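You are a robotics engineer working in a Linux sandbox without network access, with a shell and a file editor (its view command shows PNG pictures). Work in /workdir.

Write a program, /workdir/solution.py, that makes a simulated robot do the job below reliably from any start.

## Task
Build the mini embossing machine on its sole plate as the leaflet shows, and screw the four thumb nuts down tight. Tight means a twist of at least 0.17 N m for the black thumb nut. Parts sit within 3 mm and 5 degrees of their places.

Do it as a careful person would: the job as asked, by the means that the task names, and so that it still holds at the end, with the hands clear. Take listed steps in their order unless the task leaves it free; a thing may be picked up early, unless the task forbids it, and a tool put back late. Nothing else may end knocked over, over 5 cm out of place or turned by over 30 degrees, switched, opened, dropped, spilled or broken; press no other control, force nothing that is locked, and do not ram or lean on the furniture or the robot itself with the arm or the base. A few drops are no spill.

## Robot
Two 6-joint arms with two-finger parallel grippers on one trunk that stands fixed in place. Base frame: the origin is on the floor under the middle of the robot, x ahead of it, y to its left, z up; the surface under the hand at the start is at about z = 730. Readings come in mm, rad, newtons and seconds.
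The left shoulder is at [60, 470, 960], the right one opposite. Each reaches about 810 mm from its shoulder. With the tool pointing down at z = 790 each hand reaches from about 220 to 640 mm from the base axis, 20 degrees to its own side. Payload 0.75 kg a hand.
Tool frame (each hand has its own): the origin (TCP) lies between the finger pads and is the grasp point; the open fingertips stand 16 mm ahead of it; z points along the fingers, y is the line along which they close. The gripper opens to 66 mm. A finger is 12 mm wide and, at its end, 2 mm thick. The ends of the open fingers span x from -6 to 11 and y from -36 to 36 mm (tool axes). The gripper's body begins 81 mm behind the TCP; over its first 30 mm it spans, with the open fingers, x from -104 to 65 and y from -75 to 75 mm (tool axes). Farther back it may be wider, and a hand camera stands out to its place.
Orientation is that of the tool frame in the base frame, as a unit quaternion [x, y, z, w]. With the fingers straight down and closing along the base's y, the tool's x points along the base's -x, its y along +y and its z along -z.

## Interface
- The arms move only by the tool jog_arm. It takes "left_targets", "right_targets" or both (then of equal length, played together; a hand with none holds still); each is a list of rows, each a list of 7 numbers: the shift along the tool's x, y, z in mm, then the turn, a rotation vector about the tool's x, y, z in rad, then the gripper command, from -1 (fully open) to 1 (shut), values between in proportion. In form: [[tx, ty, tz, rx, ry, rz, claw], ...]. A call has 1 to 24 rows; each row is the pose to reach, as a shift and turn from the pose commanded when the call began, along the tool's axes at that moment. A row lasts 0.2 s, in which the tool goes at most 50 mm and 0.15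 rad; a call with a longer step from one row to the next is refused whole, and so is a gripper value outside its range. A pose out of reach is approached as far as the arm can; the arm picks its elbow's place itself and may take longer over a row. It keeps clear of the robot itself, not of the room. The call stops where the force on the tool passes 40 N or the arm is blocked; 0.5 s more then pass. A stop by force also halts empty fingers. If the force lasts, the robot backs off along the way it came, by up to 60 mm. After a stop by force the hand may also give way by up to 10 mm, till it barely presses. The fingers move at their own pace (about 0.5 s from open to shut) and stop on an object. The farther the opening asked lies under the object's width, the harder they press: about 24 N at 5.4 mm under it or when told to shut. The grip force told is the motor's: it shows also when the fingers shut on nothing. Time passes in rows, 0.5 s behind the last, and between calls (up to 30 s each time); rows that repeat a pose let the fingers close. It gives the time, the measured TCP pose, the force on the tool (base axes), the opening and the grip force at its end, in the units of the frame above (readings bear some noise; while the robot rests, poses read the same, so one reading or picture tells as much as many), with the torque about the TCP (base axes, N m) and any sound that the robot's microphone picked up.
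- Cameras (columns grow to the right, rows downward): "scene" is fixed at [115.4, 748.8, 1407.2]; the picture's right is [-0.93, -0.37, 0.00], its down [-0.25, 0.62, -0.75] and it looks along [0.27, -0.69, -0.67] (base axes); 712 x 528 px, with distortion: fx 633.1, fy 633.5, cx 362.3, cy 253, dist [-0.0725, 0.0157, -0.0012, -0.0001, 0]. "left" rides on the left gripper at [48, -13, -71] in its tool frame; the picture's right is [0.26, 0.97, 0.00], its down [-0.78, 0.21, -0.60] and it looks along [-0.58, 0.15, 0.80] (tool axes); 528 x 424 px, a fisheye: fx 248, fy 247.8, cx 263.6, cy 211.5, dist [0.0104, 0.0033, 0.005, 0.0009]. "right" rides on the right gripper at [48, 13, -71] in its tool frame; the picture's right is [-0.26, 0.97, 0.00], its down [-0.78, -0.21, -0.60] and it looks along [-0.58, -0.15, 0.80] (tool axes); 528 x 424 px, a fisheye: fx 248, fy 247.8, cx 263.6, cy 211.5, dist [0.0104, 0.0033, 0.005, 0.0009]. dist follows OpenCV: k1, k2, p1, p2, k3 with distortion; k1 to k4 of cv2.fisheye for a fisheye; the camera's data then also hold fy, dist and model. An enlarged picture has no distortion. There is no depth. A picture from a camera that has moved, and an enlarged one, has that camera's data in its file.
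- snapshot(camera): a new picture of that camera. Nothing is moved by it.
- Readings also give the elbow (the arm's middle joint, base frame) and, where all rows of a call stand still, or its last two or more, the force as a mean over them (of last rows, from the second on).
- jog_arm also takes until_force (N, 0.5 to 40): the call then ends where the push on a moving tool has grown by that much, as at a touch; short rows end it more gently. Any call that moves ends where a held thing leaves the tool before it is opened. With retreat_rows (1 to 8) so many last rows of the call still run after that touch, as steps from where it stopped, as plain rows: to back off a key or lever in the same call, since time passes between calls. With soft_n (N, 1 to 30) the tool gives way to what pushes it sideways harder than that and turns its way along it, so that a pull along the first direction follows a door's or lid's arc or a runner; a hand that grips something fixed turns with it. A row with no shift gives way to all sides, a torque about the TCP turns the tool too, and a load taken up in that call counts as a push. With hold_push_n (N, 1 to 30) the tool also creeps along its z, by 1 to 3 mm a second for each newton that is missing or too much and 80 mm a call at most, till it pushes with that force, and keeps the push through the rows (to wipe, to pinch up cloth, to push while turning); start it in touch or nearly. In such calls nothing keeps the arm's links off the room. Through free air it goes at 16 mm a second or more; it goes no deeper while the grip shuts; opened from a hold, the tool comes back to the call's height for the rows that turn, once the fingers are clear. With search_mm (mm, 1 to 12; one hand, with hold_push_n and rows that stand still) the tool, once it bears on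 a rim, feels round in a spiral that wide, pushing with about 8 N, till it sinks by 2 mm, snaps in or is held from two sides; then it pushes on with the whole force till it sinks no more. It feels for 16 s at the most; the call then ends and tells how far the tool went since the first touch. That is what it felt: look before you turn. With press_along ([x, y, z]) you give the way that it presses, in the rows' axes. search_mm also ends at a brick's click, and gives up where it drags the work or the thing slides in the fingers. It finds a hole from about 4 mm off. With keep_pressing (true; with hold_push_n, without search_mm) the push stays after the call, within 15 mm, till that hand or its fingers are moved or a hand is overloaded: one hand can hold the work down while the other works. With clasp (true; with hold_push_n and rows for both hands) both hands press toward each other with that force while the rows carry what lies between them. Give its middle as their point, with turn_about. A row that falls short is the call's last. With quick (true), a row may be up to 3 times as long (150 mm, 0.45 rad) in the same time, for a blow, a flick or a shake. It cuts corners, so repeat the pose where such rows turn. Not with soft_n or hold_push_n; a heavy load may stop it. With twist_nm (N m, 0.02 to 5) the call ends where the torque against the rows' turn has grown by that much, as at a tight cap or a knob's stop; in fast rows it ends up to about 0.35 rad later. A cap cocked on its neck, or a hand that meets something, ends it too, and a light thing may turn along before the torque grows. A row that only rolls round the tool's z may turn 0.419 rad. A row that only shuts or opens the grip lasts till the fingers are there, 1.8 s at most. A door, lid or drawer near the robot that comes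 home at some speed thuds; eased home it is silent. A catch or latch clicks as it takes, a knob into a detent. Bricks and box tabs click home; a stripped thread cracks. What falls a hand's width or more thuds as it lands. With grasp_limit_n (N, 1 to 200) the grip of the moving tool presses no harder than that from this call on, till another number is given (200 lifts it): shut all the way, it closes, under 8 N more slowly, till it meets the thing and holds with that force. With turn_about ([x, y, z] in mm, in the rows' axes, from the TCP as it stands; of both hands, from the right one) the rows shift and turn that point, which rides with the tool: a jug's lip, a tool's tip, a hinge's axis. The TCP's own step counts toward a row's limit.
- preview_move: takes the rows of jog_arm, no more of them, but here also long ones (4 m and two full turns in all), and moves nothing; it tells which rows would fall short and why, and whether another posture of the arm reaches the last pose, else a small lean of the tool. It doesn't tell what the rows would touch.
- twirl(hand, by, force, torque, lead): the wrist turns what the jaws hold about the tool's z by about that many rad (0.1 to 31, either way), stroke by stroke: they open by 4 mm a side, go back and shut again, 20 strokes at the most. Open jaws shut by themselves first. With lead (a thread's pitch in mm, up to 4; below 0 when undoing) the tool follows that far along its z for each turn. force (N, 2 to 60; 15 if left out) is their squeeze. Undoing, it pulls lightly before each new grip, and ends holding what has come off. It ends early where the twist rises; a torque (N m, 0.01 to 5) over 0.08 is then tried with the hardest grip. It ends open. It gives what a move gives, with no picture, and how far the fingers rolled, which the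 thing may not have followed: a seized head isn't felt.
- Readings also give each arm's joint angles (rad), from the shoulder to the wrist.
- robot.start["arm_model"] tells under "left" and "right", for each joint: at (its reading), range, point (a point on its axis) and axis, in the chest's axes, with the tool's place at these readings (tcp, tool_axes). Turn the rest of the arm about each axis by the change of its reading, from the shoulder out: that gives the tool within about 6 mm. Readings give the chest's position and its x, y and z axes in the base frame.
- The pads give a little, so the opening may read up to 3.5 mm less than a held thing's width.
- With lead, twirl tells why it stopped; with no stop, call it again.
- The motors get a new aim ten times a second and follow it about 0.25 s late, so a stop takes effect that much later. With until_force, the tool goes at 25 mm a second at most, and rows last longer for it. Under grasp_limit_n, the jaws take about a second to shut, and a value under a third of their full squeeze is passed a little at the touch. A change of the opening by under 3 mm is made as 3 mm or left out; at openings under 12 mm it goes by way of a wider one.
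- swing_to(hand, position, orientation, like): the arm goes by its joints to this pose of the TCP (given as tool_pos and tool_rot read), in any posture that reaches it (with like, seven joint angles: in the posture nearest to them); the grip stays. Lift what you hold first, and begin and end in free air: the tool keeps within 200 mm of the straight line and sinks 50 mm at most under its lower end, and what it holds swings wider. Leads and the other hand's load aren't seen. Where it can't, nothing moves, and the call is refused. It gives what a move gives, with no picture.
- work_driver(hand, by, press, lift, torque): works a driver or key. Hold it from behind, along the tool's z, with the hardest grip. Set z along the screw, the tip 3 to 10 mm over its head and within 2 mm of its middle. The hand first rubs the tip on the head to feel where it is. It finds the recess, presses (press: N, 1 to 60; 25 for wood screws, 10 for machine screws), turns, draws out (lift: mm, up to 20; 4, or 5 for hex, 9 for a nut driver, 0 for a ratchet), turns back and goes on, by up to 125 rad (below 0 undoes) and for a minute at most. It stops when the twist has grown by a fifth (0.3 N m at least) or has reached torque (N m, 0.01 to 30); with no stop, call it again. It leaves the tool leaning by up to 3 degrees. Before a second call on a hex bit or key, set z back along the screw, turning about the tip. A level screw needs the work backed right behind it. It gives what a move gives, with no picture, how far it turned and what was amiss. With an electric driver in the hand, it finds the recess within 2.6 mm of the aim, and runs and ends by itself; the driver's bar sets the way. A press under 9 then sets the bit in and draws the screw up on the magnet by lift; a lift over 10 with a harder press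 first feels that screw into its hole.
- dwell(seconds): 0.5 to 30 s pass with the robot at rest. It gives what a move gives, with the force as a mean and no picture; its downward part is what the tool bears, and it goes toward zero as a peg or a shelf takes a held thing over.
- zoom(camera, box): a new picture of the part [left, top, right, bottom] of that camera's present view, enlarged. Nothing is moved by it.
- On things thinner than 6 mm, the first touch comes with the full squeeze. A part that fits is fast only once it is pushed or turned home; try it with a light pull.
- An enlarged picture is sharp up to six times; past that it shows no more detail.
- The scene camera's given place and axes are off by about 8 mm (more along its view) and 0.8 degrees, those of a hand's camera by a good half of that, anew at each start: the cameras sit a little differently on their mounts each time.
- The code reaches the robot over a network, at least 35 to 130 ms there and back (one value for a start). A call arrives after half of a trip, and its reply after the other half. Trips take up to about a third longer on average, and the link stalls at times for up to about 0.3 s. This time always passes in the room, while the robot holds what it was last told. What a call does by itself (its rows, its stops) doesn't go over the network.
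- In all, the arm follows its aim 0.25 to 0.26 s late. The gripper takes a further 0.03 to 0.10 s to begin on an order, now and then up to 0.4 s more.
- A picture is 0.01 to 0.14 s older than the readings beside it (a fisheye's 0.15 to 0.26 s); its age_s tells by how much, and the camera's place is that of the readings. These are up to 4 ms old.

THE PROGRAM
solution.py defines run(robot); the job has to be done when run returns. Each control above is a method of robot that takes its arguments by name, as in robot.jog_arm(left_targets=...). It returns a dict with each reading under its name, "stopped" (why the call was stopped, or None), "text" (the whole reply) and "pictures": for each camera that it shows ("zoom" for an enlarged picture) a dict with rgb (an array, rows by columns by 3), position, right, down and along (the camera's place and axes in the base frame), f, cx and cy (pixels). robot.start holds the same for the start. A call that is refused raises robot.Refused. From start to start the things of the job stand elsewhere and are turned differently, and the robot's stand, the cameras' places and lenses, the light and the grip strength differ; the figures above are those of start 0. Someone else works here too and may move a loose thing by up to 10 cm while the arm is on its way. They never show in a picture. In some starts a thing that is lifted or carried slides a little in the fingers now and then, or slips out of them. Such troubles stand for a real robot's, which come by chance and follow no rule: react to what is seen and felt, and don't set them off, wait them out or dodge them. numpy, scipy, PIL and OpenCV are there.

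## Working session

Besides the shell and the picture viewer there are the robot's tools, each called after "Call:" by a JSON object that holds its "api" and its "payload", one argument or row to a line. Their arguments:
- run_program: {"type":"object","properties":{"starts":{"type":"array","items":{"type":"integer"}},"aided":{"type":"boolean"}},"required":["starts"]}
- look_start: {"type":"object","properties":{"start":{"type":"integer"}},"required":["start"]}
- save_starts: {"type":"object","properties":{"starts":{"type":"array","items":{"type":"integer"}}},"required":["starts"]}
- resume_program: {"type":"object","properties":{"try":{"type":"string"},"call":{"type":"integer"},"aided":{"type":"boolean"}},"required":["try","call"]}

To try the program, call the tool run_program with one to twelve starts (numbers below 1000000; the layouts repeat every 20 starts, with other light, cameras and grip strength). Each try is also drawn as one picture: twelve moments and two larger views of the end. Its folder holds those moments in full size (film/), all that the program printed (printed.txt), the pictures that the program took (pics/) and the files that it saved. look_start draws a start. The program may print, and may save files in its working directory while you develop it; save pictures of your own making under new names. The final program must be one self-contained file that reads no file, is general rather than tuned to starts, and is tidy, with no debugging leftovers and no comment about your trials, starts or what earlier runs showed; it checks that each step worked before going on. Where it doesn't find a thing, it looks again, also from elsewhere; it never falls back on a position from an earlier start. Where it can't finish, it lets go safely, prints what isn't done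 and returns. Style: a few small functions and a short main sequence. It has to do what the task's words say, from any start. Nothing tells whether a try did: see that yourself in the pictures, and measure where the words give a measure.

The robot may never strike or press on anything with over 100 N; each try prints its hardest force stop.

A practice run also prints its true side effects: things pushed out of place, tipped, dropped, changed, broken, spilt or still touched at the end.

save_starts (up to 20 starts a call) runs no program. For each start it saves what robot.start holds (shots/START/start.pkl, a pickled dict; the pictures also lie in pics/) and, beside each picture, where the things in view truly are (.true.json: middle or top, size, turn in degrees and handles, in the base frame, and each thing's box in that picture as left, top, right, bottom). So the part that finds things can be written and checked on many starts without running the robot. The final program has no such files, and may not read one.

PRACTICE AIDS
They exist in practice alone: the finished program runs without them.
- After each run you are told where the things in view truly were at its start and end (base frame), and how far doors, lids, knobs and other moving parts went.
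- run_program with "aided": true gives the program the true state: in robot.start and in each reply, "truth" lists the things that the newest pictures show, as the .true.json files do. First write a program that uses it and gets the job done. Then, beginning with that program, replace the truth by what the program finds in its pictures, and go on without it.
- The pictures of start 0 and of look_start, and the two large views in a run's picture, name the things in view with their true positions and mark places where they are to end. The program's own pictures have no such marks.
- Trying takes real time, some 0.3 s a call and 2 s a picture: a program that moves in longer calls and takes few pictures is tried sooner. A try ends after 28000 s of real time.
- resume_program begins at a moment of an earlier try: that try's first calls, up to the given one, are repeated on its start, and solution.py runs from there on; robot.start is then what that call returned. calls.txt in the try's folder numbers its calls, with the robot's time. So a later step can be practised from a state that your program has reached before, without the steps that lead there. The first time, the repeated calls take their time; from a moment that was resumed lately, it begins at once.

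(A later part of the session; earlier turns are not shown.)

Call:
{"api": "run_program", "payload": {
  "starts": [101,103,106,107,108,109,112,113,115,117]
}}

```text
start 101: the program ran to its end; ended at 2531 s after 1444 calls; force stops 1, the hardest at 40 N; side effects: none; picture: runs/029_start101/film.png
truly, at the start (base frame, mm): teal bearing block middle [364.0, 160.0, 757.0], turned 112.0 degrees; teal bearing block middle [627.0, 9.0, 757.0], turned 166.0 degrees; cream bearing block middle [590.0, 85.0, 768.0], turned 96.0 degrees; cream bearing block middle [492.0, 221.0, 768.0], turned -51.0 degrees; orange bearing block middle [516.0, 375.0, 756.0], turned -1.0 degrees; orange bearing block middle [418.0, 283.0, 759.0], turned 89.0 degrees; plain steel roller middle [606.0, -245.0, 769.0], turned -90.0 degrees; roller with crank middle [535.0, -261.0, 780.0], turned -90.0 degrees; cream feed bed middle [631.0, 280.0, 762.0], turned 7.0 degrees; cream feed bed middle [407.0, 397.0, 753.0], turned -3.0 degrees; teal machine hood middle [415.0, -170.0, 768.0], turned -90.0 degrees; black thumb nut middle [495.0, -315.0, 757.0], turned -13.0 degrees; black thumb nut middle [541.0, -382.0, 742.0], turned 155.0 degrees; black thumb nut middle [490.0, -360.0, 757.0], turned 96.0 degrees; black thumb nut middle [439.0, -412.0, 740.0], turned 173.0 degrees; embossing machine board middle [490.0, 5.0, 764.0], turned -90.0 degrees
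truly, at the end (base frame, mm): teal bearing block middle [514.0, 52.0, 767.0], turned -90.0 degrees; teal bearing block middle [514.0, -40.0, 767.0], turned 90.0 degrees; cream bearing block middle [515.0, -40.0, 798.0], turned -90.0 degrees; cream bearing block middle [515.0, 52.0, 798.0], turned -90.0 degrees; orange bearing block middle [515.0, 52.0, 831.0], turned -90.0 degrees; orange bearing block middle [515.0, -40.0, 831.0], turned 90.0 degrees; plain steel roller middle [514.0, 7.0, 776.0], turned 90.0 degrees; roller with crank middle [514.0, -9.0, 802.0], turned -90.0 degrees; cream feed bed middle [555.0, 5.0, 772.0], turned -90.0 degrees; cream feed bed middle [473.0, 5.0, 772.0], turned 90.0 degrees; teal machine hood middle [515.0, 6.0, 855.0], turned -90.0 degrees; black thumb nut middle [487.0, -41.0, 859.0], turned -51.0 degrees; black thumb nut middle [543.0, 51.0, 859.0], turned -133.0 degrees; black thumb nut middle [543.0, -41.0, 859.0], turned 10.0 degrees; black thumb nut middle [487.0, 51.0, 859.0], turned -175.0 degrees; yellow t-shirt middle [685.0, 516.0, 758.0], its own corners (two of the hem, then the upper outer ends) [[748.0, 498.0, 732.0], [719.0, 585.0, 732.0], [689.0, 612.0, 731.0], [729.0, 434.0, 731.0]], the middle of its top edge [585.0, 537.0, 732.0], 21% lying open
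sim 2531
real 4044 cpu 192

start 103: the program ran to its end; ended at 1828 s after 1003 calls; force stops 0; side effects: none; picture: runs/029_start103/film.png
truly, at the start (base frame, mm): teal bearing block middle [298.0, -103.0, 757.0], turned 12.0 degrees; teal bearing block middle [493.0, -188.0, 757.0], turned 78.0 degrees; cream bearing block middle [558.0, 74.0, 768.0], turned 106.0 degrees; cream bearing block middle [337.0, 239.0, 768.0], turned -99.0 degrees; orange bearing block middle [467.0, 273.0, 759.0], turned 160.0 degrees; orange bearing block middle [380.0, 145.0, 759.0], turned -90.0 degrees; plain steel roller middle [556.0, -295.0, 769.0], turned -90.0 degrees; roller with crank middle [485.0, -311.0, 780.0], turned -90.0 degrees; cream feed bed middle [465.0, 143.0, 762.0], turned -174.0 degrees; cream feed bed middle [389.0, 375.0, 745.0], turned 22.0 degrees; teal machine hood middle [365.0, -220.0, 768.0], turned -90.0 degrees; black thumb nut middle [378.0, -444.0, 740.0], turned 76.0 degrees; black thumb nut middle [382.0, -398.0, 757.0], turned -151.0 degrees; black thumb nut middle [327.0, -479.0, 740.0], turned -42.0 degrees; black thumb nut middle [347.0, -350.0, 757.0], turned -153.0 degrees; sole plate middle [465.0, -45.0, 802.0], turned -90.0 degrees
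truly, at the end (base frame, mm): teal bearing block middle [464.0, 1.0, 767.0], turned -90.0 degrees; teal bearing block middle [464.0, -91.0, 767.0], turned 90.0 degrees; cream bearing block middle [465.0, -91.0, 798.0], turned -89.0 degrees; cream bearing block middle [464.0, 1.0, 798.0], turned 90.0 degrees; orange bearing block middle [464.0, 1.0, 831.0], turned -90.0 degrees; orange bearing block middle [465.0, -91.0, 831.0], turned 90.0 degrees; plain steel roller middle [464.0, -45.0, 776.0], turned -90.0 degrees; roller with crank middle [465.0, -61.0, 802.0], turned -89.0 degrees; cream feed bed middle [505.0, -45.0, 772.0], turned -90.0 degrees; cream feed bed middle [424.0, -45.0, 772.0], turned 90.0 degrees; teal machine hood middle [464.0, -45.0, 855.0], turned 91.0 degrees; black thumb nut middle [493.0, 1.0, 859.0], turned 16.0 degrees; black thumb nut middle [437.0, -91.0, 859.0], turned -2.0 degrees; black thumb nut middle [493.0, -91.0, 859.0], turned -70.0 degrees; black thumb nut middle [437.0, 1.0, 859.0], turned 150.0 degrees; yellow t-shirt middle [635.0, 466.0, 758.0], its own corners (two of the hem, then the upper outer ends) [[698.0, 448.0, 732.0], [669.0, 535.0, 732.0], [639.0, 562.0, 731.0], [679.0, 384.0, 731.0]], the middle of its top edge [535.0, 487.0, 732.0], 21% lying open
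sim 1828
real 3093 cpu 119

start 106: the program ran to its end; ended at 422 s after 276 calls; force stops 0; side effects: none; picture: runs/029_start106/film.png
truly, at the start (base frame, mm): teal bearing block middle [344.0, 58.0, 757.0], turned -54.0 degrees; teal bearing block middle [624.0, -298.0, 740.0], turned 167.0 degrees; cream bearing block middle [591.0, 134.0, 768.0], turned -11.0 degrees; cream bearing block middle [332.0, 234.0, 768.0], turned 106.0 degrees; orange bearing block middle [452.0, 254.0, 759.0], turned 178.0 degrees; orange bearing block middle [380.0, 195.0, 759.0], turned -90.0 degrees; plain steel roller middle [556.0, -245.0, 769.0], turned -90.0 degrees; roller with crank middle [485.0, -261.0, 780.0], turned -90.0 degrees; cream feed bed middle [467.0, 405.0, 749.0], turned -165.0 degrees; cream feed bed middle [328.0, 393.0, 757.0], turned 110.0 degrees; teal machine hood middle [365.0, -170.0, 768.0], turned -90.0 degrees; black thumb nut middle [322.0, -396.0, 740.0], turned -170.0 degrees; black thumb nut middle [539.0, -357.0, 757.0], turned -170.0 degrees; black thumb nut middle [401.0, -412.0, 740.0], turned -91.0 degrees; black thumb nut middle [344.0, -293.0, 757.0], turned 135.0 degrees; sole plate middle [465.0, 5.0, 802.0], turned -90.0 degrees
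truly, at the end (base frame, mm): teal bearing block middle [465.0, 51.0, 767.0], turned -91.0 degrees; teal bearing block middle [465.0, -41.0, 767.0], turned 90.0 degrees; cream bearing block middle [591.0, 134.0, 768.0], turned -11.0 degrees; cream bearing block middle [332.0, 234.0, 768.0], turned 106.0 degrees; orange bearing block middle [452.0, 254.0, 759.0], turned 178.0 degrees; orange bearing block middle [380.0, 195.0, 759.0], turned -90.0 degrees; plain steel roller middle [556.0, -245.0, 769.0], turned -90.0 degrees; roller with crank middle [485.0, -261.0, 780.0], turned -90.0 degrees; cream feed bed middle [467.0, 405.0, 749.0], turned -165.0 degrees; cream feed bed middle [328.0, 393.0, 757.0], turned 110.0 degrees; teal machine hood middle [365.0, -170.0, 768.0], turned -90.0 degrees; black thumb nut middle [322.0, -396.0, 740.0], turned -170.0 degrees; black thumb nut middle [539.0, -357.0, 757.0], turned -170.0 degrees; black thumb nut middle [401.0, -412.0, 740.0], turned -91.0 degrees; black thumb nut middle [344.0, -293.0, 757.0], turned 135.0 degrees; yellow t-shirt middle [635.0, 516.0, 758.0], its own corners (two of the hem, then the upper outer ends) [[698.0, 498.0, 732.0], [669.0, 585.0, 732.0], [639.0, 612.0, 731.0], [679.0, 434.0, 731.0]], the middle of its top edge [535.0, 537.0, 732.0], 21% lying open
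Stopped: the plain roller could not be built in. Not built in: hood, orange bearing block, thumb nut, roller with crank, plain roller, feed bed, cream bearing block.
sim 422
real 626 cpu 181

start 107: the program ran to its end; ended at 2194 s after 1239 calls; force stops 1, the hardest at 40 N; side effects: none; picture: runs/029_start107/film.png
truly, at the start (base frame, mm): teal bearing block middle [364.0, 159.0, 757.0], turned 19.0 degrees; teal bearing block middle [676.0, -296.0, 737.0], turned 15.0 degrees; cream bearing block middle [543.0, 139.0, 768.0], turned 145.0 degrees; cream bearing block middle [574.0, 249.0, 768.0], turned -117.0 degrees; orange bearing block middle [641.0, 307.0, 759.0], turned -167.0 degrees; orange bearing block middle [469.0, 361.0, 759.0], turned 30.0 degrees; plain steel roller middle [606.0, -245.0, 769.0], turned -90.0 degrees; roller with crank middle [535.0, -261.0, 780.0], turned -90.0 degrees; cream feed bed middle [563.0, 351.0, 762.0], turned 55.0 degrees; cream feed bed middle [387.0, 339.0, 762.0], turned 173.0 degrees; teal machine hood middle [415.0, -170.0, 768.0], turned -90.0 degrees; black thumb nut middle [479.0, -401.0, 740.0], turned -158.0 degrees; black thumb nut middle [606.0, -352.0, 757.0], turned -139.0 degrees; black thumb nut middle [422.0, -292.0, 757.0], turned 87.0 degrees; black thumb nut middle [422.0, -401.0, 740.0], turned 21.0 degrees; sole plate middle [515.0, 5.0, 802.0], turned -90.0 degrees
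truly, at the end (base frame, mm): teal bearing block middle [514.0, 52.0, 767.0], turned -90.0 degrees; teal bearing block middle [515.0, -41.0, 767.0], turned -90.0 degrees; cream bearing block middle [515.0, -41.0, 798.0], turned 90.0 degrees; cream bearing block middle [514.0, 52.0, 798.0], turned -90.0 degrees; orange bearing block middle [515.0, -41.0, 831.0], turned -89.0 degrees; orange bearing block middle [514.0, 51.0, 831.0], turned -89.0 degrees; roller with crank middle [514.0, -10.0, 802.0], turned -90.0 degrees; cream feed bed middle [473.0, 6.0, 772.0], turned 90.0 degrees; cream feed bed middle [555.0, 6.0, 772.0], turned -91.0 degrees; teal machine hood middle [514.0, 6.0, 855.0], turned -90.0 degrees; black thumb nut middle [487.0, 52.0, 859.0], turned -167.0 degrees; black thumb nut middle [543.0, 52.0, 859.0], turned -64.0 degrees; black thumb nut middle [487.0, -40.0, 859.0], turned -30.0 degrees; black thumb nut middle [543.0, -40.0, 859.0], turned -98.0 degrees; yellow t-shirt middle [685.0, 516.0, 758.0], its own corners (two of the hem, then the upper outer ends) [[748.0, 498.0, 732.0], [719.0, 585.0, 732.0], [689.0, 612.0, 731.0], [729.0, 434.0, 731.0]], the middle of its top edge [585.0, 537.0, 732.0], 21% lying open; sole plate middle [515.0, 6.0, 802.0], turned -90.0 degrees
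sim 2194
real 4079 cpu 137

start 108: the program ran to its end; ended at 1648 s after 950 calls; force stops 0; side effects: none; picture: runs/029_start108/film.png
truly, at the start (base frame, mm): teal bearing block middle [269.0, 23.0, 757.0], turned -9.0 degrees; teal bearing block middle [477.0, -209.0, 757.0], turned 83.0 degrees; cream bearing block middle [523.0, -9.0, 768.0], turned -21.0 degrees; cream bearing block middle [323.0, 124.0, 768.0], turned 85.0 degrees; orange bearing block middle [485.0, 95.0, 759.0], turned -90.0 degrees; orange bearing block middle [533.0, 233.0, 759.0], turned 162.0 degrees; plain steel roller middle [506.0, -345.0, 769.0], turned -90.0 degrees; roller with crank middle [435.0, -361.0, 780.0], turned -90.0 degrees; cream feed bed middle [454.0, 210.0, 762.0], turned -70.0 degrees; cream feed bed middle [338.0, 304.0, 754.0], turned 109.0 degrees; teal machine hood middle [315.0, -270.0, 768.0], turned -90.0 degrees; black thumb nut middle [388.0, -308.0, 757.0], turned 111.0 degrees; black thumb nut middle [311.0, -423.0, 757.0], turned -87.0 degrees; black thumb nut middle [344.0, -485.0, 740.0], turned -73.0 degrees; black thumb nut middle [400.0, -490.0, 740.0], turned 121.0 degrees; sole plate middle [415.0, -95.0, 802.0], turned -90.0 degrees
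truly, at the end (base frame, mm): teal bearing block middle [414.0, -142.0, 767.0], turned -91.0 degrees; teal bearing block middle [415.0, -50.0, 767.0], turned -90.0 degrees; cream bearing block middle [415.0, -142.0, 798.0], turned 90.0 degrees; cream bearing block middle [415.0, -49.0, 798.0], turned -90.0 degrees; orange bearing block middle [415.0, -142.0, 831.0], turned 90.0 degrees; orange bearing block middle [415.0, -49.0, 831.0], turned 90.0 degrees; plain steel roller middle [415.0, -95.0, 776.0], turned -90.0 degrees; roller with crank middle [414.0, -113.0, 802.0], turned -90.0 degrees; cream feed bed middle [455.0, -95.0, 772.0], turned -90.0 degrees; cream feed bed middle [374.0, -96.0, 772.0], turned 90.0 degrees; teal machine hood middle [415.0, -95.0, 855.0], turned 90.0 degrees; black thumb nut middle [387.0, -49.0, 859.0], turned 27.0 degrees; black thumb nut middle [387.0, -141.0, 859.0], turned -157.0 degrees; black thumb nut middle [443.0, -49.0, 859.0], turned -113.0 degrees; black thumb nut middle [443.0, -141.0, 859.0], turned -1.0 degrees; yellow t-shirt middle [585.0, 416.0, 758.0], its own corners (two of the hem, then the upper outer ends) [[648.0, 398.0, 732.0], [619.0, 485.0, 732.0], [589.0, 512.0, 731.0], [629.0, 334.0, 731.0]], the middle of its top edge [485.0, 437.0, 732.0], 21% lying open
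sim 1648
real 2736 cpu 111

start 109: the program ran to its end; ended at 1783 s after 918 calls; force stops 0; side effects: none; picture: runs/029_start109/film.png
truly, at the start (base frame, mm): teal bearing block middle [347.0, 39.0, 757.0], turned 7.0 degrees; teal bearing block middle [585.0, -130.0, 757.0], turned -90.0 degrees; cream bearing block middle [540.0, 115.0, 768.0], turned 41.0 degrees; cream bearing block middle [492.0, 246.0, 768.0], turned -142.0 degrees; orange bearing block middle [467.0, 390.0, 754.0], turned -161.0 degrees; orange bearing block middle [532.0, 346.0, 759.0], turned -79.0 degrees; plain steel roller middle [606.0, -245.0, 769.0], turned -90.0 degrees; roller with crank middle [535.0, -261.0, 780.0], turned -90.0 degrees; cream feed bed middle [641.0, 338.0, 762.0], turned 34.0 degrees; cream feed bed middle [398.0, 330.0, 762.0], turned -31.0 degrees; teal machine hood middle [415.0, -170.0, 768.0], turned -90.0 degrees; black thumb nut middle [477.0, -267.0, 757.0], turned 130.0 degrees; black thumb nut middle [509.0, -385.0, 740.0], turned -131.0 degrees; black thumb nut middle [596.0, -328.0, 757.0], turned 34.0 degrees; black thumb nut middle [458.0, -452.0, 742.0], turned -28.0 degrees; sole plate middle [515.0, 5.0, 802.0], turned -90.0 degrees
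truly, at the end (base frame, mm): teal bearing block middle [515.0, 51.0, 767.0], turned 90.0 degrees; teal bearing block middle [514.0, -40.0, 767.0], turned -90.0 degrees; cream bearing block middle [514.0, -41.0, 798.0], turned 90.0 degrees; cream bearing block middle [515.0, 51.0, 798.0], turned 90.0 degrees; orange bearing block middle [515.0, 51.0, 831.0], turned 90.0 degrees; roller with crank middle [515.0, -11.0, 802.0], turned -91.0 degrees; cream feed bed middle [474.0, 6.0, 772.0], turned 90.0 degrees; cream feed bed middle [555.0, 5.0, 772.0], turned -90.0 degrees; teal machine hood middle [514.0, 6.0, 855.0], turned -90.0 degrees; black thumb nut middle [487.0, 51.0, 859.0], turned -164.0 degrees; black thumb nut middle [543.0, -41.0, 859.0], turned -171.0 degrees; black thumb nut middle [487.0, -41.0, 859.0], turned 38.0 degrees; black thumb nut middle [543.0, 51.0, 859.0], turned 161.0 degrees; yellow t-shirt middle [685.0, 516.0, 758.0], its own corners (two of the hem, then the upper outer ends) [[748.0, 498.0, 732.0], [719.0, 585.0, 732.0], [689.0, 612.0, 731.0], [729.0, 434.0, 731.0]], the middle of its top edge [585.0, 537.0, 732.0], 21% lying open; sole plate middle [515.0, 5.0, 802.0], turned -90.0 degrees; embossing machine board middle [490.0, 5.0, 764.0], turned -90.0 degrees
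sim 1782
real 3253 cpu 84

start 112: the program ran to its end; ended at 1749 s after 919 calls; force stops 1, the hardest at 40 N; side effects: none; picture: runs/029_start112/film.png
truly, at the start (base frame, mm): teal bearing block middle [335.0, 101.0, 757.0], turned 94.0 degrees; teal bearing block middle [624.0, -361.0, 750.0], turned -57.0 degrees; cream bearing block middle [579.0, 31.0, 768.0], turned -11.0 degrees; cream bearing block middle [481.0, 303.0, 768.0], turned 75.0 degrees; orange bearing block middle [506.0, 191.0, 759.0], turned -34.0 degrees; orange bearing block middle [422.0, 147.0, 759.0], turned 37.0 degrees; plain steel roller middle [556.0, -295.0, 769.0], turned -90.0 degrees; roller with crank middle [485.0, -311.0, 780.0], turned -90.0 degrees; cream feed bed middle [589.0, 245.0, 762.0], turned 153.0 degrees; cream feed bed middle [326.0, 260.0, 762.0], turned -52.0 degrees; teal machine hood middle [365.0, -220.0, 768.0], turned -90.0 degrees; black thumb nut middle [448.0, -456.0, 740.0], turned -144.0 degrees; black thumb nut middle [442.0, -352.0, 757.0], turned 10.0 degrees; black thumb nut middle [313.0, -430.0, 740.0], turned 107.0 degrees; black thumb nut middle [342.0, -361.0, 757.0], turned -23.0 degrees; sole plate middle [465.0, -45.0, 802.0], turned -90.0 degrees
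truly, at the end (base frame, mm): teal bearing block middle [464.0, 2.0, 767.0], turned -90.0 degrees; teal bearing block middle [464.0, -91.0, 767.0], turned -90.0 degrees; cream bearing block middle [465.0, -90.0, 798.0], turned -90.0 degrees; cream bearing block middle [465.0, 2.0, 798.0], turned -90.0 degrees; orange bearing block middle [465.0, 2.0, 831.0], turned -90.0 degrees; orange bearing block middle [465.0, -90.0, 831.0], turned -90.0 degrees; roller with crank middle [465.0, -60.0, 802.0], turned -90.0 degrees; cream feed bed middle [505.0, -44.0, 772.0], turned -90.0 degrees; cream feed bed middle [424.0, -45.0, 772.0], turned 89.0 degrees; teal machine hood middle [464.0, -44.0, 855.0], turned 90.0 degrees; black thumb nut middle [493.0, -90.0, 859.0], turned -13.0 degrees; black thumb nut middle [437.0, 2.0, 859.0], turned -18.0 degrees; black thumb nut middle [493.0, 2.0, 859.0], turned 64.0 degrees; black thumb nut middle [437.0, -90.0, 859.0], turned 124.0 degrees; yellow t-shirt middle [635.0, 466.0, 758.0], its own corners (two of the hem, then the upper outer ends) [[698.0, 448.0, 732.0], [669.0, 535.0, 732.0], [639.0, 562.0, 731.0], [679.0, 384.0, 731.0]], the middle of its top edge [535.0, 487.0, 732.0], 21% lying open; sole plate middle [465.0, -44.0, 802.0], turned -90.0 degrees
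sim 1749
real 2969 cpu 90

start 113: the program ran to its end; ended at 2056 s after 1158 calls; force stops 0; side effects: mp nut on the floor; picture: runs/029_start113/film.png
truly, at the start (base frame, mm): teal bearing block middle [349.0, 84.0, 757.0], turned 9.0 degrees; teal bearing block middle [624.0, 25.0, 757.0], turned -156.0 degrees; cream bearing block middle [542.0, 129.0, 768.0], turned 167.0 degrees; cream bearing block middle [666.0, 353.0, 763.0], turned -107.0 degrees; orange bearing block middle [612.0, 283.0, 759.0], turned -30.0 degrees; orange bearing block middle [465.0, 229.0, 759.0], turned -128.0 degrees; plain steel roller middle [606.0, -245.0, 769.0], turned -90.0 degrees; roller with crank middle [535.0, -261.0, 780.0], turned -90.0 degrees; cream feed bed middle [489.0, 350.0, 762.0], turned -19.0 degrees; cream feed bed middle [381.0, 395.0, 755.0], turned 78.0 degrees; teal machine hood middle [415.0, -170.0, 768.0], turned -90.0 degrees; black thumb nut middle [473.0, -249.0, 757.0], turned -5.0 degrees; black thumb nut middle [383.0, -392.0, 740.0], turned -34.0 degrees; black thumb nut middle [449.0, -410.0, 740.0], turned -65.0 degrees; black thumb nut middle [487.0, -291.0, 757.0], turned -108.0 degrees; embossing machine board middle [490.0, 5.0, 764.0], turned -90.0 degrees
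truly, at the end (base frame, mm): teal bearing block middle [515.0, 50.0, 767.0], turned -90.0 degrees; teal bearing block middle [515.0, -42.0, 767.0], turned 90.0 degrees; cream bearing block middle [516.0, -41.0, 798.0], turned -90.0 degrees; cream bearing block middle [515.0, 51.0, 798.0], turned -90.0 degrees; orange bearing block middle [515.0, 51.0, 831.0], turned -90.0 degrees; orange bearing block middle [516.0, -41.0, 831.0], turned -90.0 degrees; plain steel roller middle [515.0, 5.0, 776.0], turned 90.0 degrees; roller with crank middle [516.0, -10.0, 802.0], turned -90.0 degrees; cream feed bed middle [556.0, 5.0, 772.0], turned -90.0 degrees; cream feed bed middle [474.0, 4.0, 772.0], turned 90.0 degrees; teal machine hood middle [515.0, 6.0, 855.0], turned -90.0 degrees; black thumb nut middle [543.0, -41.0, 859.0], turned 148.0 degrees; black thumb nut middle [543.0, 51.0, 859.0], turned 141.0 degrees; black thumb nut middle [487.0, -41.0, 859.0], turned -45.0 degrees; yellow t-shirt middle [685.0, 516.0, 758.0], its own corners (two of the hem, then the upper outer ends) [[748.0, 498.0, 732.0], [719.0, 585.0, 732.0], [689.0, 612.0, 731.0], [729.0, 434.0, 731.0]], the middle of its top edge [585.0, 537.0, 732.0], 21% lying open; sole plate middle [515.0, 5.0, 802.0], turned -90.0 degrees
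Stopped: the thumb nut could not be built in. Not built in: thumb nut.
sim 2056
real 3495 cpu 129

start 115: the program ran to its end; ended at 1834 s after 903 calls; force stops 1, the hardest at 40 N; side effects: none; picture: runs/029_start115/film.png
truly, at the start (base frame, mm): teal bearing block middle [306.0, 319.0, 757.0], turned -22.0 degrees; teal bearing block middle [491.0, -73.0, 757.0], turned -93.0 degrees; cream bearing block middle [535.0, 140.0, 768.0], turned -90.0 degrees; cream bearing block middle [359.0, 206.0, 768.0], turned 38.0 degrees; orange bearing block middle [448.0, 191.0, 759.0], turned 17.0 degrees; orange bearing block middle [632.0, 380.0, 737.0], turned -137.0 degrees; plain steel roller middle [556.0, -245.0, 769.0], turned -90.0 degrees; roller with crank middle [485.0, -261.0, 780.0], turned -90.0 degrees; cream feed bed middle [510.0, 340.0, 762.0], turned 14.0 degrees; cream feed bed middle [421.0, 393.0, 754.0], turned 0.0 degrees; teal machine hood middle [365.0, -170.0, 768.0], turned -90.0 degrees; black thumb nut middle [531.0, -340.0, 757.0], turned 91.0 degrees; black thumb nut middle [474.0, -382.0, 740.0], turned 87.0 degrees; black thumb nut middle [421.0, -425.0, 742.0], turned 74.0 degrees; black thumb nut middle [309.0, -318.0, 757.0], turned 33.0 degrees; sole plate middle [465.0, 5.0, 802.0], turned -90.0 degrees
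truly, at the end (base frame, mm): teal bearing block middle [465.0, 52.0, 767.0], turned 90.0 degrees; teal bearing block middle [464.0, -40.0, 767.0], turned -90.0 degrees; cream bearing block middle [464.0, -41.0, 798.0], turned -90.0 degrees; cream bearing block middle [466.0, 51.0, 798.0], turned -90.0 degrees; orange bearing block middle [465.0, -40.0, 831.0], turned 90.0 degrees; orange bearing block middle [465.0, 52.0, 831.0], turned -90.0 degrees; plain steel roller middle [465.0, 5.0, 776.0], turned 90.0 degrees; roller with crank middle [465.0, -10.0, 802.0], turned -90.0 degrees; cream feed bed middle [506.0, 5.0, 772.0], turned -90.0 degrees; cream feed bed middle [424.0, 6.0, 772.0], turned 90.0 degrees; teal machine hood middle [464.0, 6.0, 855.0], turned 90.0 degrees; black thumb nut middle [437.0, -41.0, 859.0], turned 167.0 degrees; black thumb nut middle [493.0, -41.0, 859.0], turned 46.0 degrees; black thumb nut middle [493.0, 51.0, 859.0], turned 98.0 degrees; black thumb nut middle [437.0, 51.0, 859.0], turned -53.0 degrees; yellow t-shirt middle [635.0, 516.0, 758.0], its own corners (two of the hem, then the upper outer ends) [[698.0, 498.0, 732.0], [669.0, 585.0, 732.0], [639.0, 612.0, 731.0], [679.0, 434.0, 731.0]], the middle of its top edge [535.0, 537.0, 732.0], 21% lying open
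sim 1834
real 3596 cpu 111

start 117: the program ran to its end; ended at 1931 s after 1043 calls; force stops 1, the hardest at 40 N; side effects: none; picture: runs/029_start117/film.png
truly, at the start (base frame, mm): teal bearing block middle [298.0, 76.0, 757.0], turned -10.0 degrees; teal bearing block middle [504.0, -101.0, 757.0], turned -39.0 degrees; cream bearing block middle [556.0, 114.0, 768.0], turned 14.0 degrees; cream bearing block middle [368.0, 226.0, 768.0], turned 95.0 degrees; orange bearing block middle [529.0, 356.0, 759.0], turned 107.0 degrees; orange bearing block middle [563.0, 188.0, 760.0], turned -102.0 degrees; plain steel roller middle [556.0, -245.0, 769.0], turned -90.0 degrees; roller with crank middle [485.0, -261.0, 780.0], turned -90.0 degrees; cream feed bed middle [486.0, 262.0, 762.0], turned 126.0 degrees; cream feed bed middle [328.0, 362.0, 762.0], turned -119.0 degrees; teal machine hood middle [365.0, -170.0, 768.0], turned -90.0 degrees; black thumb nut middle [384.0, -387.0, 740.0], turned 35.0 degrees; black thumb nut middle [376.0, -267.0, 757.0], turned 150.0 degrees; black thumb nut middle [493.0, -477.0, 740.0], turned 22.0 degrees; black thumb nut middle [294.0, -412.0, 740.0], turned 41.0 degrees; sole plate middle [465.0, 5.0, 802.0], turned -90.0 degrees
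truly, at the end (base frame, mm): cream bearing block middle [466.0, -41.0, 798.0], turned 90.0 degrees; cream bearing block middle [465.0, 51.0, 798.0], turned -90.0 degrees; orange bearing block middle [465.0, 51.0, 831.0], turned 90.0 degrees; orange bearing block middle [465.0, -40.0, 831.0], turned -90.0 degrees; plain steel roller middle [465.0, 5.0, 776.0], turned 90.0 degrees; roller with crank middle [466.0, -10.0, 802.0], turned -90.0 degrees; cream feed bed middle [506.0, 6.0, 772.0], turned -91.0 degrees; cream feed bed middle [425.0, 5.0, 772.0], turned 90.0 degrees; teal machine hood middle [465.0, 6.0, 855.0], turned 90.0 degrees; black thumb nut middle [437.0, -41.0, 859.0], turned -76.0 degrees; black thumb nut middle [437.0, 51.0, 859.0], turned -108.0 degrees; black thumb nut middle [493.0, 51.0, 859.0], turned -118.0 degrees; black thumb nut middle [493.0, -41.0, 859.0], turned -156.0 degrees; yellow t-shirt middle [635.0, 516.0, 758.0], its own corners (two of the hem, then the upper outer ends) [[698.0, 498.0, 732.0], [669.0, 585.0, 732.0], [639.0, 612.0, 731.0], [679.0, 434.0, 731.0]], the middle of its top edge [535.0, 537.0, 732.0], 21% lying open; sole plate middle [465.0, 5.0, 802.0], turned -90.0 degrees; embossing machine board middle [440.0, 5.0, 764.0], turned -90.0 degrees
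sim 1931
real 3981 cpu 110
```

```bash
cd /workdir; grep -v '   jog' runs/029_start106/log.txt | cut -c1-200 | tail -70
```

```text
[93 t=97] scan [  60 -110]
[107 t=101] scan [  50 -330]
[126 t=112] scan [-100 -340]
[132 t=121] scan [  75. -362.] thumb nut
[137 t=128] scan [ 182. -199.] feed bed
[143 t=132] scan [171. 106.] feed bed
[149 t=139] scan [  3. 397.] feed bed
[155 t=146] SURVEY 15 ['feed b 0.78 d659 tilt 85/8']
[155 t=146] [checkpoint : call 155, t=146]
[155 t=146] PICK teal bearing block [ 160. -304.   -7.] share 0.91 tilt 0 ('right', 'lean', 15, 'w', 14.0, 'open', 24.0, 'cost', 4.1, 'seat', 'skew', 0)
[161 t=161]  confirm [-0.5 -0.4 -0.5 -0.   0.  -0.4] share 0.87
[166 t=168]  held [ 0.4 -0.4 -0.  -0.   0.7  0.1] share 0.86
[166 t=168] PUT (array([  0., -46.,  22.]), 'lean', 16, 'seat')
[172 t=180]  held [ 0.3 -0.1  0.6 -0.1 -1.8 -0.2] share 0.84
[184 t=194]  lower True [0.4 0.3 0.1]
[184 t=194]  insert True [ 0.4  0.2  0.1 -0.1  0.  -0.2]
[193 t=206]  inspect [ 1.5 -0.1 -0.   0.2  0.5  0.1] share 0.96
[193 t=206] [checkpoint : call 193, t=206]
[193 t=206] PICK teal bearing block [-121.   53.   10.] share 0.91 tilt 0 ('left', 'lean', 7, 'w', 14.0, 'open', 32.0, 'cost', 2.1, 'seat', 'skew', 0)
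[198 t=216]  confirm [-0.4 -0.5  0.2  0.  -0.   0. ] share 0.85
[206 t=226]  held [ -0.4   0.7 -10.2   0.    1.   -0.3] share 0.92
[206 t=226] PUT (array([ 0., 46., 10.]), 'lean', 9, 'seat')
[213 t=237] SAY Trying again: the left arm met something on its way.
[213 t=237] scan [-120.   53.] teal bearing block
[216 t=239] [checkpoint : call 216, t=239]
[216 t=239] PICK teal bearing block [-94.  51.  10.] share 0.85 tilt 0 ('left', 'lean', 15, 'w', 14.0, 'open', 32.0, 'cost', 2.8, 'seat', 'skew', 0)
[220 t=244]  confirm [-1.7  0.9 -0.1  0.  -0.   0.3] share 0.88
[227 t=252]  held [ 0.  -0.4  0.5  0.2 -0.1  0.6] share 0.88
[227 t=252] PUT (array([ 0., 46., 16.]), 'lean', 15, 'seat')
[232 t=257]  held [-0.   0.1 -0.1  0.4 -0.1 -0.1] share 0.91
[240 t=268]  lower True [-0.   0.   0.3]
[240 t=268]  insert True [ 0.  -0.2  0.4 -0.1 -0.1 -0.3]
[245 t=272]  inspect [ 0.3  0.1  0.   1.2 -0.3 -0.8] share 0.91
[245 t=272] [checkpoint : call 245, t=272]
[245 t=272] PICK plain roller [  92. -251.   22.] share 0.77 tilt 0 None
[245 t=272] SAY Trying again: no grasp takes the plain roller to its seat.
[245 t=272] scan [  92. -251.] plain roller
[250 t=294] [checkpoint : call 250, t=294]
[250 t=294] PICK plain roller [  90. -250.   22.] share 0.89 tilt 0 None
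[250 t=294] SAY Trying again: no grasp takes the plain roller to its seat.
[250 t=294] scan [  90. -250.] plain roller
[255 t=309] [checkpoint : call 255, t=309]
[255 t=309] PICK plain roller [  91. -250.   22.] share 0.89 tilt 0 None
[255 t=309] SAY Trying again: no grasp takes the plain roller to its seat.
[255 t=309] scan [  91. -250.] plain roller
[258 t=326] [checkpoint : call 258, t=326]
[258 t=326] PICK plain roller [  90. -250.   22.] share 0.89 tilt 0 None
[258 t=326] SAY Trying again: no grasp takes the plain roller to its seat.
[258 t=326] scan [  90. -250.] plain roller
[262 t=341] [checkpoint : call 262, t=341]
[262 t=341] PICK plain roller [  90. -251.   22.] share 0.88 tilt 0 None
[262 t=341] SAY Trying again: no grasp takes the plain roller to its seat.
[262 t=341] scan [  90. -251.] plain roller
[265 t=357] [checkpoint : call 265, t=357]
[265 t=357] PICK plain roller [  90. -250.   22.] share 0.90 tilt 0 None
[265 t=357] SAY Trying again: no grasp takes the plain roller to its seat.
[265 t=357] scan [  90. -250.] plain roller
[269 t=373] [checkpoint : call 269, t=373]
[269 t=373] PICK plain roller [  90. -251.   22.] share 0.89 tilt 0 None
[269 t=373] SAY Trying again: no grasp takes the plain roller to its seat.
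[269 t=373] scan [  90. -251.] plain roller
[272 t=390] [checkpoint : call 272, t=390]
[272 t=390] PICK plain roller [  90. -250.   22.] share 0.87 tilt 0 None
[272 t=390] SAY Trying again: no grasp takes the plain roller to its seat.
[272 t=390] scan [  90. -250.] plain roller
[275 t=406] [checkpoint : call 275, t=406]
[275 t=406] PICK plain roller [  90. -250.   22.] share 0.89 tilt 0 None
[275 t=406] SAY Trying again: no grasp takes the plain roller to its seat.
[275 t=406] SAY Stopped: the plain roller could not be built in. Not built in: hood, orange bearing block, thumb nut, roller with crank, plain roller, feed bed, cream bearing block.
[276 t=422] END
```

```bash
cd /workdir; grep -v '   jog' runs/029_start113/log.txt | cut -c1-200 | tail -100
```

```text
[641 t=876]  held [ 0.2  0.  -0.1  0.  -0.1 -0. ] share 0.85
[650 t=889]  THREAD True [ 29.2  45.1 107.3]
[650 t=889]  insert True [  1.4  -0.6  -1.7  -0.2  -0.5 -80.3]
[655 t=894]  inspect [ 0.7 -1.4  3.9  1.2 -0.3  1.2] share 0.77
[655 t=894] STROKE left 100 lean 30
[714 t=1112]  screwed (True, np.float64(5.944444444444443)) grip 32.8
[719 t=1116]  inspect [-1.  -0.3 -0.  -1.3 -1.  -5.6] share 0.78
[719 t=1116] [checkpoint : call 719, t=1116]
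[719 t=1116] PICK thumb nut [-131. -398.   -7.] share 0.81 tilt 0 ('right', 'lean', 30, 'w', 23.0, 'open', 41.0, 'cost', 2.2, 'seat', 'skew', 0)
[724 t=1123]  confirm [ 1.7 -1.  -0.   0.  -0.  -0. ] share 0.93
[732 t=1133]  held [ 0.1  0.4  0.2 -0.2  0.2  0.1] share 0.82
[732 t=1133] PUT (array([ 28., -46., 109.]), 'lean', 30, 'seat')
[737 t=1138]  held [ 0.   0.  -0.1  0.1  0.1 -0.1] share 0.83
[752 t=1168]  THREAD True [ 28.  -45.9 111. ]
[752 t=1168]  insert True [  0.1   0.    2.   -0.4  -0.7 -79.7]
[757 t=1173]  inspect [ 0.7 -2.2  4.5  0.7  0.2 -1.9] share 0.85
[757 t=1173] STROKE right 105 lean 38
[814 t=1408]  screwed (False, np.float64(6.347222222222224)) grip 32.9
[820 t=1414]  inspect [-0.7 -0.2  0.  -0.3  2.2  1.3] share 0.76
[820 t=1414] STROKE right 85 lean 30
[833 t=1439]  screwed (True, np.float64(0.1111111111111111)) grip 32.7
[838 t=1444]  inspect [ 2.   0.3  0.1  1.1 -7.4  1.7] share 0.78
[838 t=1444] [checkpoint : call 838, t=1444]
[838 t=1444] PICK thumb nut [ -28. -296.   10.] share 0.76 tilt 0 ('right', 'lean', 15, 'w', 23.0, 'open', 41.0, 'cost', 1.6, 'seat', 'skew', 0)
[842 t=1449]  confirm [-0.1 -0.4 -0.  -0.  -0.   0. ] share 0.76
[847 t=1456]  held [ 0.6  0.4 -0.4  0.1  0.7 -0. ] share 0.83
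[847 t=1456] PUT (array([-28., -46., 109.]), 'lean', 16, 'seat')
[852 t=1462]  held [-0.1  0.   0.2 -0.  -0.3  0.1] share 0.86
[860 t=1475]  THREAD True [-26.4 -46.  107.7]
[860 t=1475]  insert True [  0.4  -1.5  -1.3  -0.4  -0.4 -85. ]
[865 t=1480]  inspect [ 0.6 -1.2  3.4  0.9 -0.1 -2.6] share 0.78
[865 t=1480] STROKE right 120 lean 22
[915 t=1691]  screwed (True, np.float64(5.874999999999998)) grip 32.8
[920 t=1696]  inspect [-0.1 -0.5  0.   0.2 -0.4 -8.8] share 0.72
[920 t=1696] [checkpoint : call 920, t=1696]
[920 t=1696] PICK thumb nut [ -42. -255.   10.] share 0.81 tilt 0 ('right', 'lean', 38, 'w', 23.0, 'open', 41.0, 'cost', 3.1, 'seat', 'skew', 0)
[924 t=1701]  confirm [ 0.  -0.8  0.   0.  -0.1  0. ] share 0.76
[930 t=1709]  held [-0.7  0.5  0.3  0.   0.2 -0. ] share 0.84
[930 t=1709] PUT (array([-28.,  46., 109.]), 'lean', 38, 'seat')
[935 t=1715]  held [-0.3  0.   0.2 -0.  -0.4  0. ] share 0.81
[945 t=1739]  THREAD True [-29.1  45.4 110.9]
[945 t=1739]  insert True [ -0.8   0.9   1.9  -0.5  -0.7 -64.7]
[956 t=1750]  inspect [ 0.1 -2.3 13.1  3.   2.5 -0.1] share 0.18
[956 t=1750] SAY Trying again: the thumb nut does not sit in its place.
[956 t=1750] scan [-28.  46.] thumb nut
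[962 t=1755] scan [0 0] thumb nut
[966 t=1759] scan [0 0] thumb nut
[968 t=1762] scan [-90  90] thumb nut
[970 t=1764] scan [ 60 110] thumb nut
[973 t=1766] scan [-90 -90] thumb nut
[978 t=1776] scan [-180   30] thumb nut
[982 t=1782] scan [-180  -30] thumb nut
[987 t=1790] scan [-20 220] thumb nut
[991 t=1798] scan [  60 -110] thumb nut
[997 t=1803] scan [110 220] thumb nut
[1003 t=1813] scan [-170  220] thumb nut
[1007 t=1819] scan [ -20 -220] thumb nut
[1014 t=1826] scan [ 50 330] thumb nut
[1017 t=1832] scan [ 110 -220] thumb nut
[1024 t=1838] scan [-170 -220] thumb nut
[1026 t=1844] scan [-100  340] thumb nut
[1029 t=1850] scan [  50 -330] thumb nut
[1035 t=1856] scan [-100 -340] thumb nut
[1038 t=1860] scan [-20 440] thumb nut
[1041 t=1866] scan [ 80 480] thumb nut
[1043 t=1870] scan [-150  480] thumb nut
[1045 t=1875] scan [ -20 -440] thumb nut
[1048 t=1881] scan [-20 580] thumb nut
[1051 t=1885] scan [  80 -480] thumb nut
[1054 t=1890] scan [-150 -480] thumb nut
[1056 t=1894] scan [ -20 -580] thumb nut
[1058 t=1899] scan [-28.  46.] thumb nut
[1061 t=1906] scan [0 0] thumb nut
[1064 t=1908] scan [0 0] thumb nut
[1066 t=1911] scan [-90  90] thumb nut
[1068 t=1913] scan [ 60 110] thumb nut
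[1070 t=1915] scan [-90 -90] thumb nut
[1074 t=1922] scan [-180   30] thumb nut
[1078 t=1928] scan [-180  -30] thumb nut
[1084 t=1938] scan [-20 220] thumb nut
[1088 t=1947] scan [  60 -110] thumb nut
[1092 t=1953] scan [110 220] thumb nut
[1099 t=1962] scan [-170  220] thumb nut
[1103 t=1968] scan [ -20 -220] thumb nut
[1109 t=1974] scan [ 50 330] thumb nut
[1112 t=1980] scan [ 110 -220] thumb nut
[1121 t=1988] scan [-170 -220] thumb nut
[1125 t=1998] scan [-100  340] thumb nut
[1128 t=2004] scan [  50 -330] thumb nut
[1134 t=2009] scan [-100 -340] thumb nut
[1137 t=2013] scan [-20 440] thumb nut
[1140 t=2020] scan [ 80 480] thumb nut
[1142 t=2024] scan [-150  480] thumb nut
[1144 t=2029] scan [ -20 -440] thumb nut
[1147 t=2035] scan [-20 580] thumb nut
[1150 t=2039] scan [  80 -480] thumb nut
[1153 t=2044] scan [-150 -480] thumb nut
[1155 t=2048] scan [ -20 -580] thumb nut
[1157 t=2053] SAY Stopped: the thumb nut could not be built in. Not built in: thumb nut.
[1158 t=2056] END
```

```bash
cd /workdir; awk -F'[][ ]' '$2>=930 && $2<=956' runs/029_start113/log.txt | cut -c1-220; echo; awk -F'[][ ]' '$2>=735 && $2<=757' runs/029_start113/log.txt | cut -c1-220
```

```text
[930 t=1709]  held [-0.7  0.5  0.3  0.   0.2 -0. ] share 0.84
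[930 t=1709] PUT (array([-28.,  46., 109.]), 'lean', 38, 'seat')
[931 t=1710]    jog r 4 tip [ -40.9 -253.2  153.7] lean 37 w 22.3 F [ 0.3 -0.1 -8. ] M [ 0.19 -0.1   0.21] 
[932 t=1714]    jog r 14 tip [-27.6  44.1 148.9] lean 37 w 22.3 F [-15.  -16.9  -0.5] M [ 0.03 -0.15 -0.02] 
[933 t=1715]    jog r 2 tip [-26.9  46.4 135.9] lean 38 w 22.3 F [3.9 3.8 4.6] M [-0.22  0.14  0.12] 
[935 t=1715]  held [-0.3  0.   0.2 -0.  -0.4  0. ] share 0.81
[936 t=1716]    jog r 2 tip [-27.4  47.1 129.3] lean 38 w 22.3 F [-10.2 -11.3   0.9] M [ 0.2  -0.12 -0.08] 
[937 t=1718]    jog r 4 tip [-27.5  47.4 123.7] lean 38 w 22.3 F [ -8.6 -10.5   5.9] M [-0.11  0.01 -0.13] 
[938 t=1720]    jog r 11 tip [-27.5  48.2 123.7] lean 38 w 22.3 F [-16.2 -14.5   0.7] M [ 0.08 -0.21 -0.08] 
[939 t=1723]    jog r 11 tip [-26.1  49.  123.6] lean 38 w 22.3 F [-20.9 -20.    4.1] M [ 0.02 -0.2  -0.15] 
[940 t=1726]    jog r 11 tip [-27.8  48.1 123.6] lean 38 w 22.3 F [-11.5 -10.7   2.8] M [ 0.07 -0.22 -0.09] 
[941 t=1729]    jog r 11 tip [-26.9  48.6 123.5] lean 38 w 22.3 F [-15.3 -14.9   3.6] M [ 0.09 -0.22 -0.16] 
[942 t=1732]    jog r 12 tip [-26.6  48.9 123.3] lean 38 w 22.3 F [-15.7 -14.2   3.8] M [ 0.06 -0.16 -0.12] 
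[943 t=1735]    jog r 12 tip [-27.6  47.8 123.4] lean 38 w 22.3 F [-9.8 -7.6  4.8] M [ 0.2  -0.19 -0.06] 
[944 t=1736]    jog r 4 tip [-29.8  45.4 127.2] lean 37 w 22.3 F [-2.6 -1.7 -5.8] M [ 0.22 -0.14 -0.1 ] 
[945 t=1739]    jog r 10 tip [-27.7  45.2 126.2] lean 38 w 22.3 F [-3.5 -5.7  6.6] M [ 0.11 -0.11  0.09] 
[945 t=1739]  THREAD True [-29.1  45.4 110.9]
[945 t=1739]  insert True [ -0.8   0.9   1.9  -0.5  -0.7 -64.7]
[946 t=1740]    jog r 1 tip [-28.8  45.4 125. ] lean 38 w 28.3 F [ -6.9 -11.1  -0.9] M [ 0.15 -0.19  0.12] 
[947 t=1743]    jog r 9 tip [-59.6  38.2 190.9] lean 38 w 28.3 F [ 0.8 -0.1 -6.9] M [ 0.15 -0.2   0.14]  heard: thud, thud, thud
[948 t=1744]    jog r 1 tip [-60.1  38.5 193.1] lean 38 w 65.9 F [ 7.7 13.6 -1.9] M [-0.2   0.02 -0.16] 
[951 t=1748]    jog r 15 tip [-35.1  14.4 197.2] lean 35 w 65.9 F [13.5 13.6 -0.7] M [-0.17  0.01  0.12] 
[954 t=1750]    jog r 6 tip [-46.8 -18.4 181. ] lean 60 w 65.9 F [11.7  9.7 -4.7] M [0.   0.09 0.23] 
[956 t=1750]  inspect [ 0.1 -2.3 13.1  3.   2.5 -0.1] share 0.18
[956 t=1750] SAY Trying again: the thumb nut does not sit in its place.
[956 t=1750] scan [-28.  46.] thumb nut

[735 t=1138]    jog r 2 tip [ 30.  -48.1 133. ] lean 30 w 22.7 F [19.9 13.6  0.8] M [-0.21  0.2   0.08] 
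[737 t=1138]  held [ 0.   0.  -0.1  0.1  0.1 -0.1] share 0.83
[738 t=1140]    jog r 2 tip [ 29.4 -45.9 132.6] lean 30 w 22.7 F [18.5 12.3  0.1] M [-0.22  0.19  0.05] 
[739 t=1141]    jog r 2 tip [ 29.3 -45.9 130.1] lean 30 w 22.7 F [16.6 11.3  0.1] M [-0.21  0.21  0.08] 
[740 t=1142]    jog r 2 tip [ 29.2 -45.9 130.1] lean 30 w 22.7 F [15.1 11.4  0.5] M [-0.2   0.19  0.06] 
[741 t=1143]    jog r 2 tip [ 27.8 -45.5 124.8] lean 31 w 22.7 F [20.1 15.5 -0.5] M [-0.23  0.15  0.08] 
[742 t=1144]    jog r 2 tip [ 28.1 -47.5 125.5] lean 30 w 22.7 F [-3.5 -3.7 -5.9] M [ 0.21 -0.15 -0.03] 
[743 t=1145]    jog r 2 tip [ 27.8 -45.5 127.5] lean 30 w 22.7 F [ 4.   1.7 -4.5] M [-0.16  0.24  0.09] 
[744 t=1146]    jog r 4 tip [ 28.1 -45.6 122.9] lean 31 w 22.5 F [16.   8.3 10.4] M [-0.26  0.22  0.04] 
[745 t=1149]    jog r 11 tip [ 27.7 -45.7 123.1] lean 31 w 22.5 F [-15.9 -11.5   3.5] M [ 0.06 -0.27 -0.17] 
[746 t=1152]    jog r 11 tip [ 29.2 -44.5 122.9] lean 30 w 22.5 F [-19.4 -14.    3.1] M [ 0.02 -0.2  -0.12] 
[747 t=1155]    jog r 11 tip [ 27.6 -45.3 123. ] lean 31 w 22.5 F [-15.9 -10.8   2.5] M [ 0.13 -0.25 -0.14] 
[748 t=1158]    jog r 12 tip [ 28.7 -44.4 122.9] lean 31 w 22.5 F [-18.2 -11.    5.1] M [ 0.05 -0.18 -0.08] 
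[749 t=1160]    jog r 11 tip [ 28.7 -44.4 122.9] lean 30 w 22.5 F [-17.5 -12.3   4.8] M [ 0.04 -0.24 -0.13] 
[750 t=1163]    jog r 11 tip [ 28.2 -45.8 122.9] lean 31 w 22.5 F [-14.8  -8.9   4.1] M [ 0.22 -0.32 -0.18] 
[751 t=1165]    jog r 4 tip [ 26.5 -48.  127. ] lean 29 w 22.5 F [ 0.1  1.6 -4.5] M [ 0.17 -0.13 -0.1 ] 
[752 t=1168]    jog r 12 tip [ 27.9 -46.3 125.5] lean 31 w 22.5 F [-13.2 -16.5   4.8] M [ 0.17 -0.2   0.17] 
[752 t=1168]  THREAD True [ 28.  -45.9 111. ]
[752 t=1168]  insert True [  0.1   0.    2.   -0.4  -0.7 -79.7]
[753 t=1169]    jog r 1 tip [ 28.1 -46.8 126. ] lean 31 w 29.4 F [1.4 2.4 1.4] M [-0.13  0.22 -0.14] 
[754 t=1171]    jog r 6 tip [ 20.2 -46.4 153.3] lean 30 w 29.4 F [ -9.9 -12.7  -3.3] M [ 0.19 -0.23  0.12] 
[755 t=1173]    jog r 1 tip [ 20.7 -45.9 154.4] lean 30 w 65.9 F [-1.2 -1.9  0.1] M [ 0.09 -0.18  0.09] 
[757 t=1173]  inspect [ 0.7 -2.2  4.5  0.7  0.2 -1.9] share 0.85
[757 t=1173] STROKE right 105 lean 38
```

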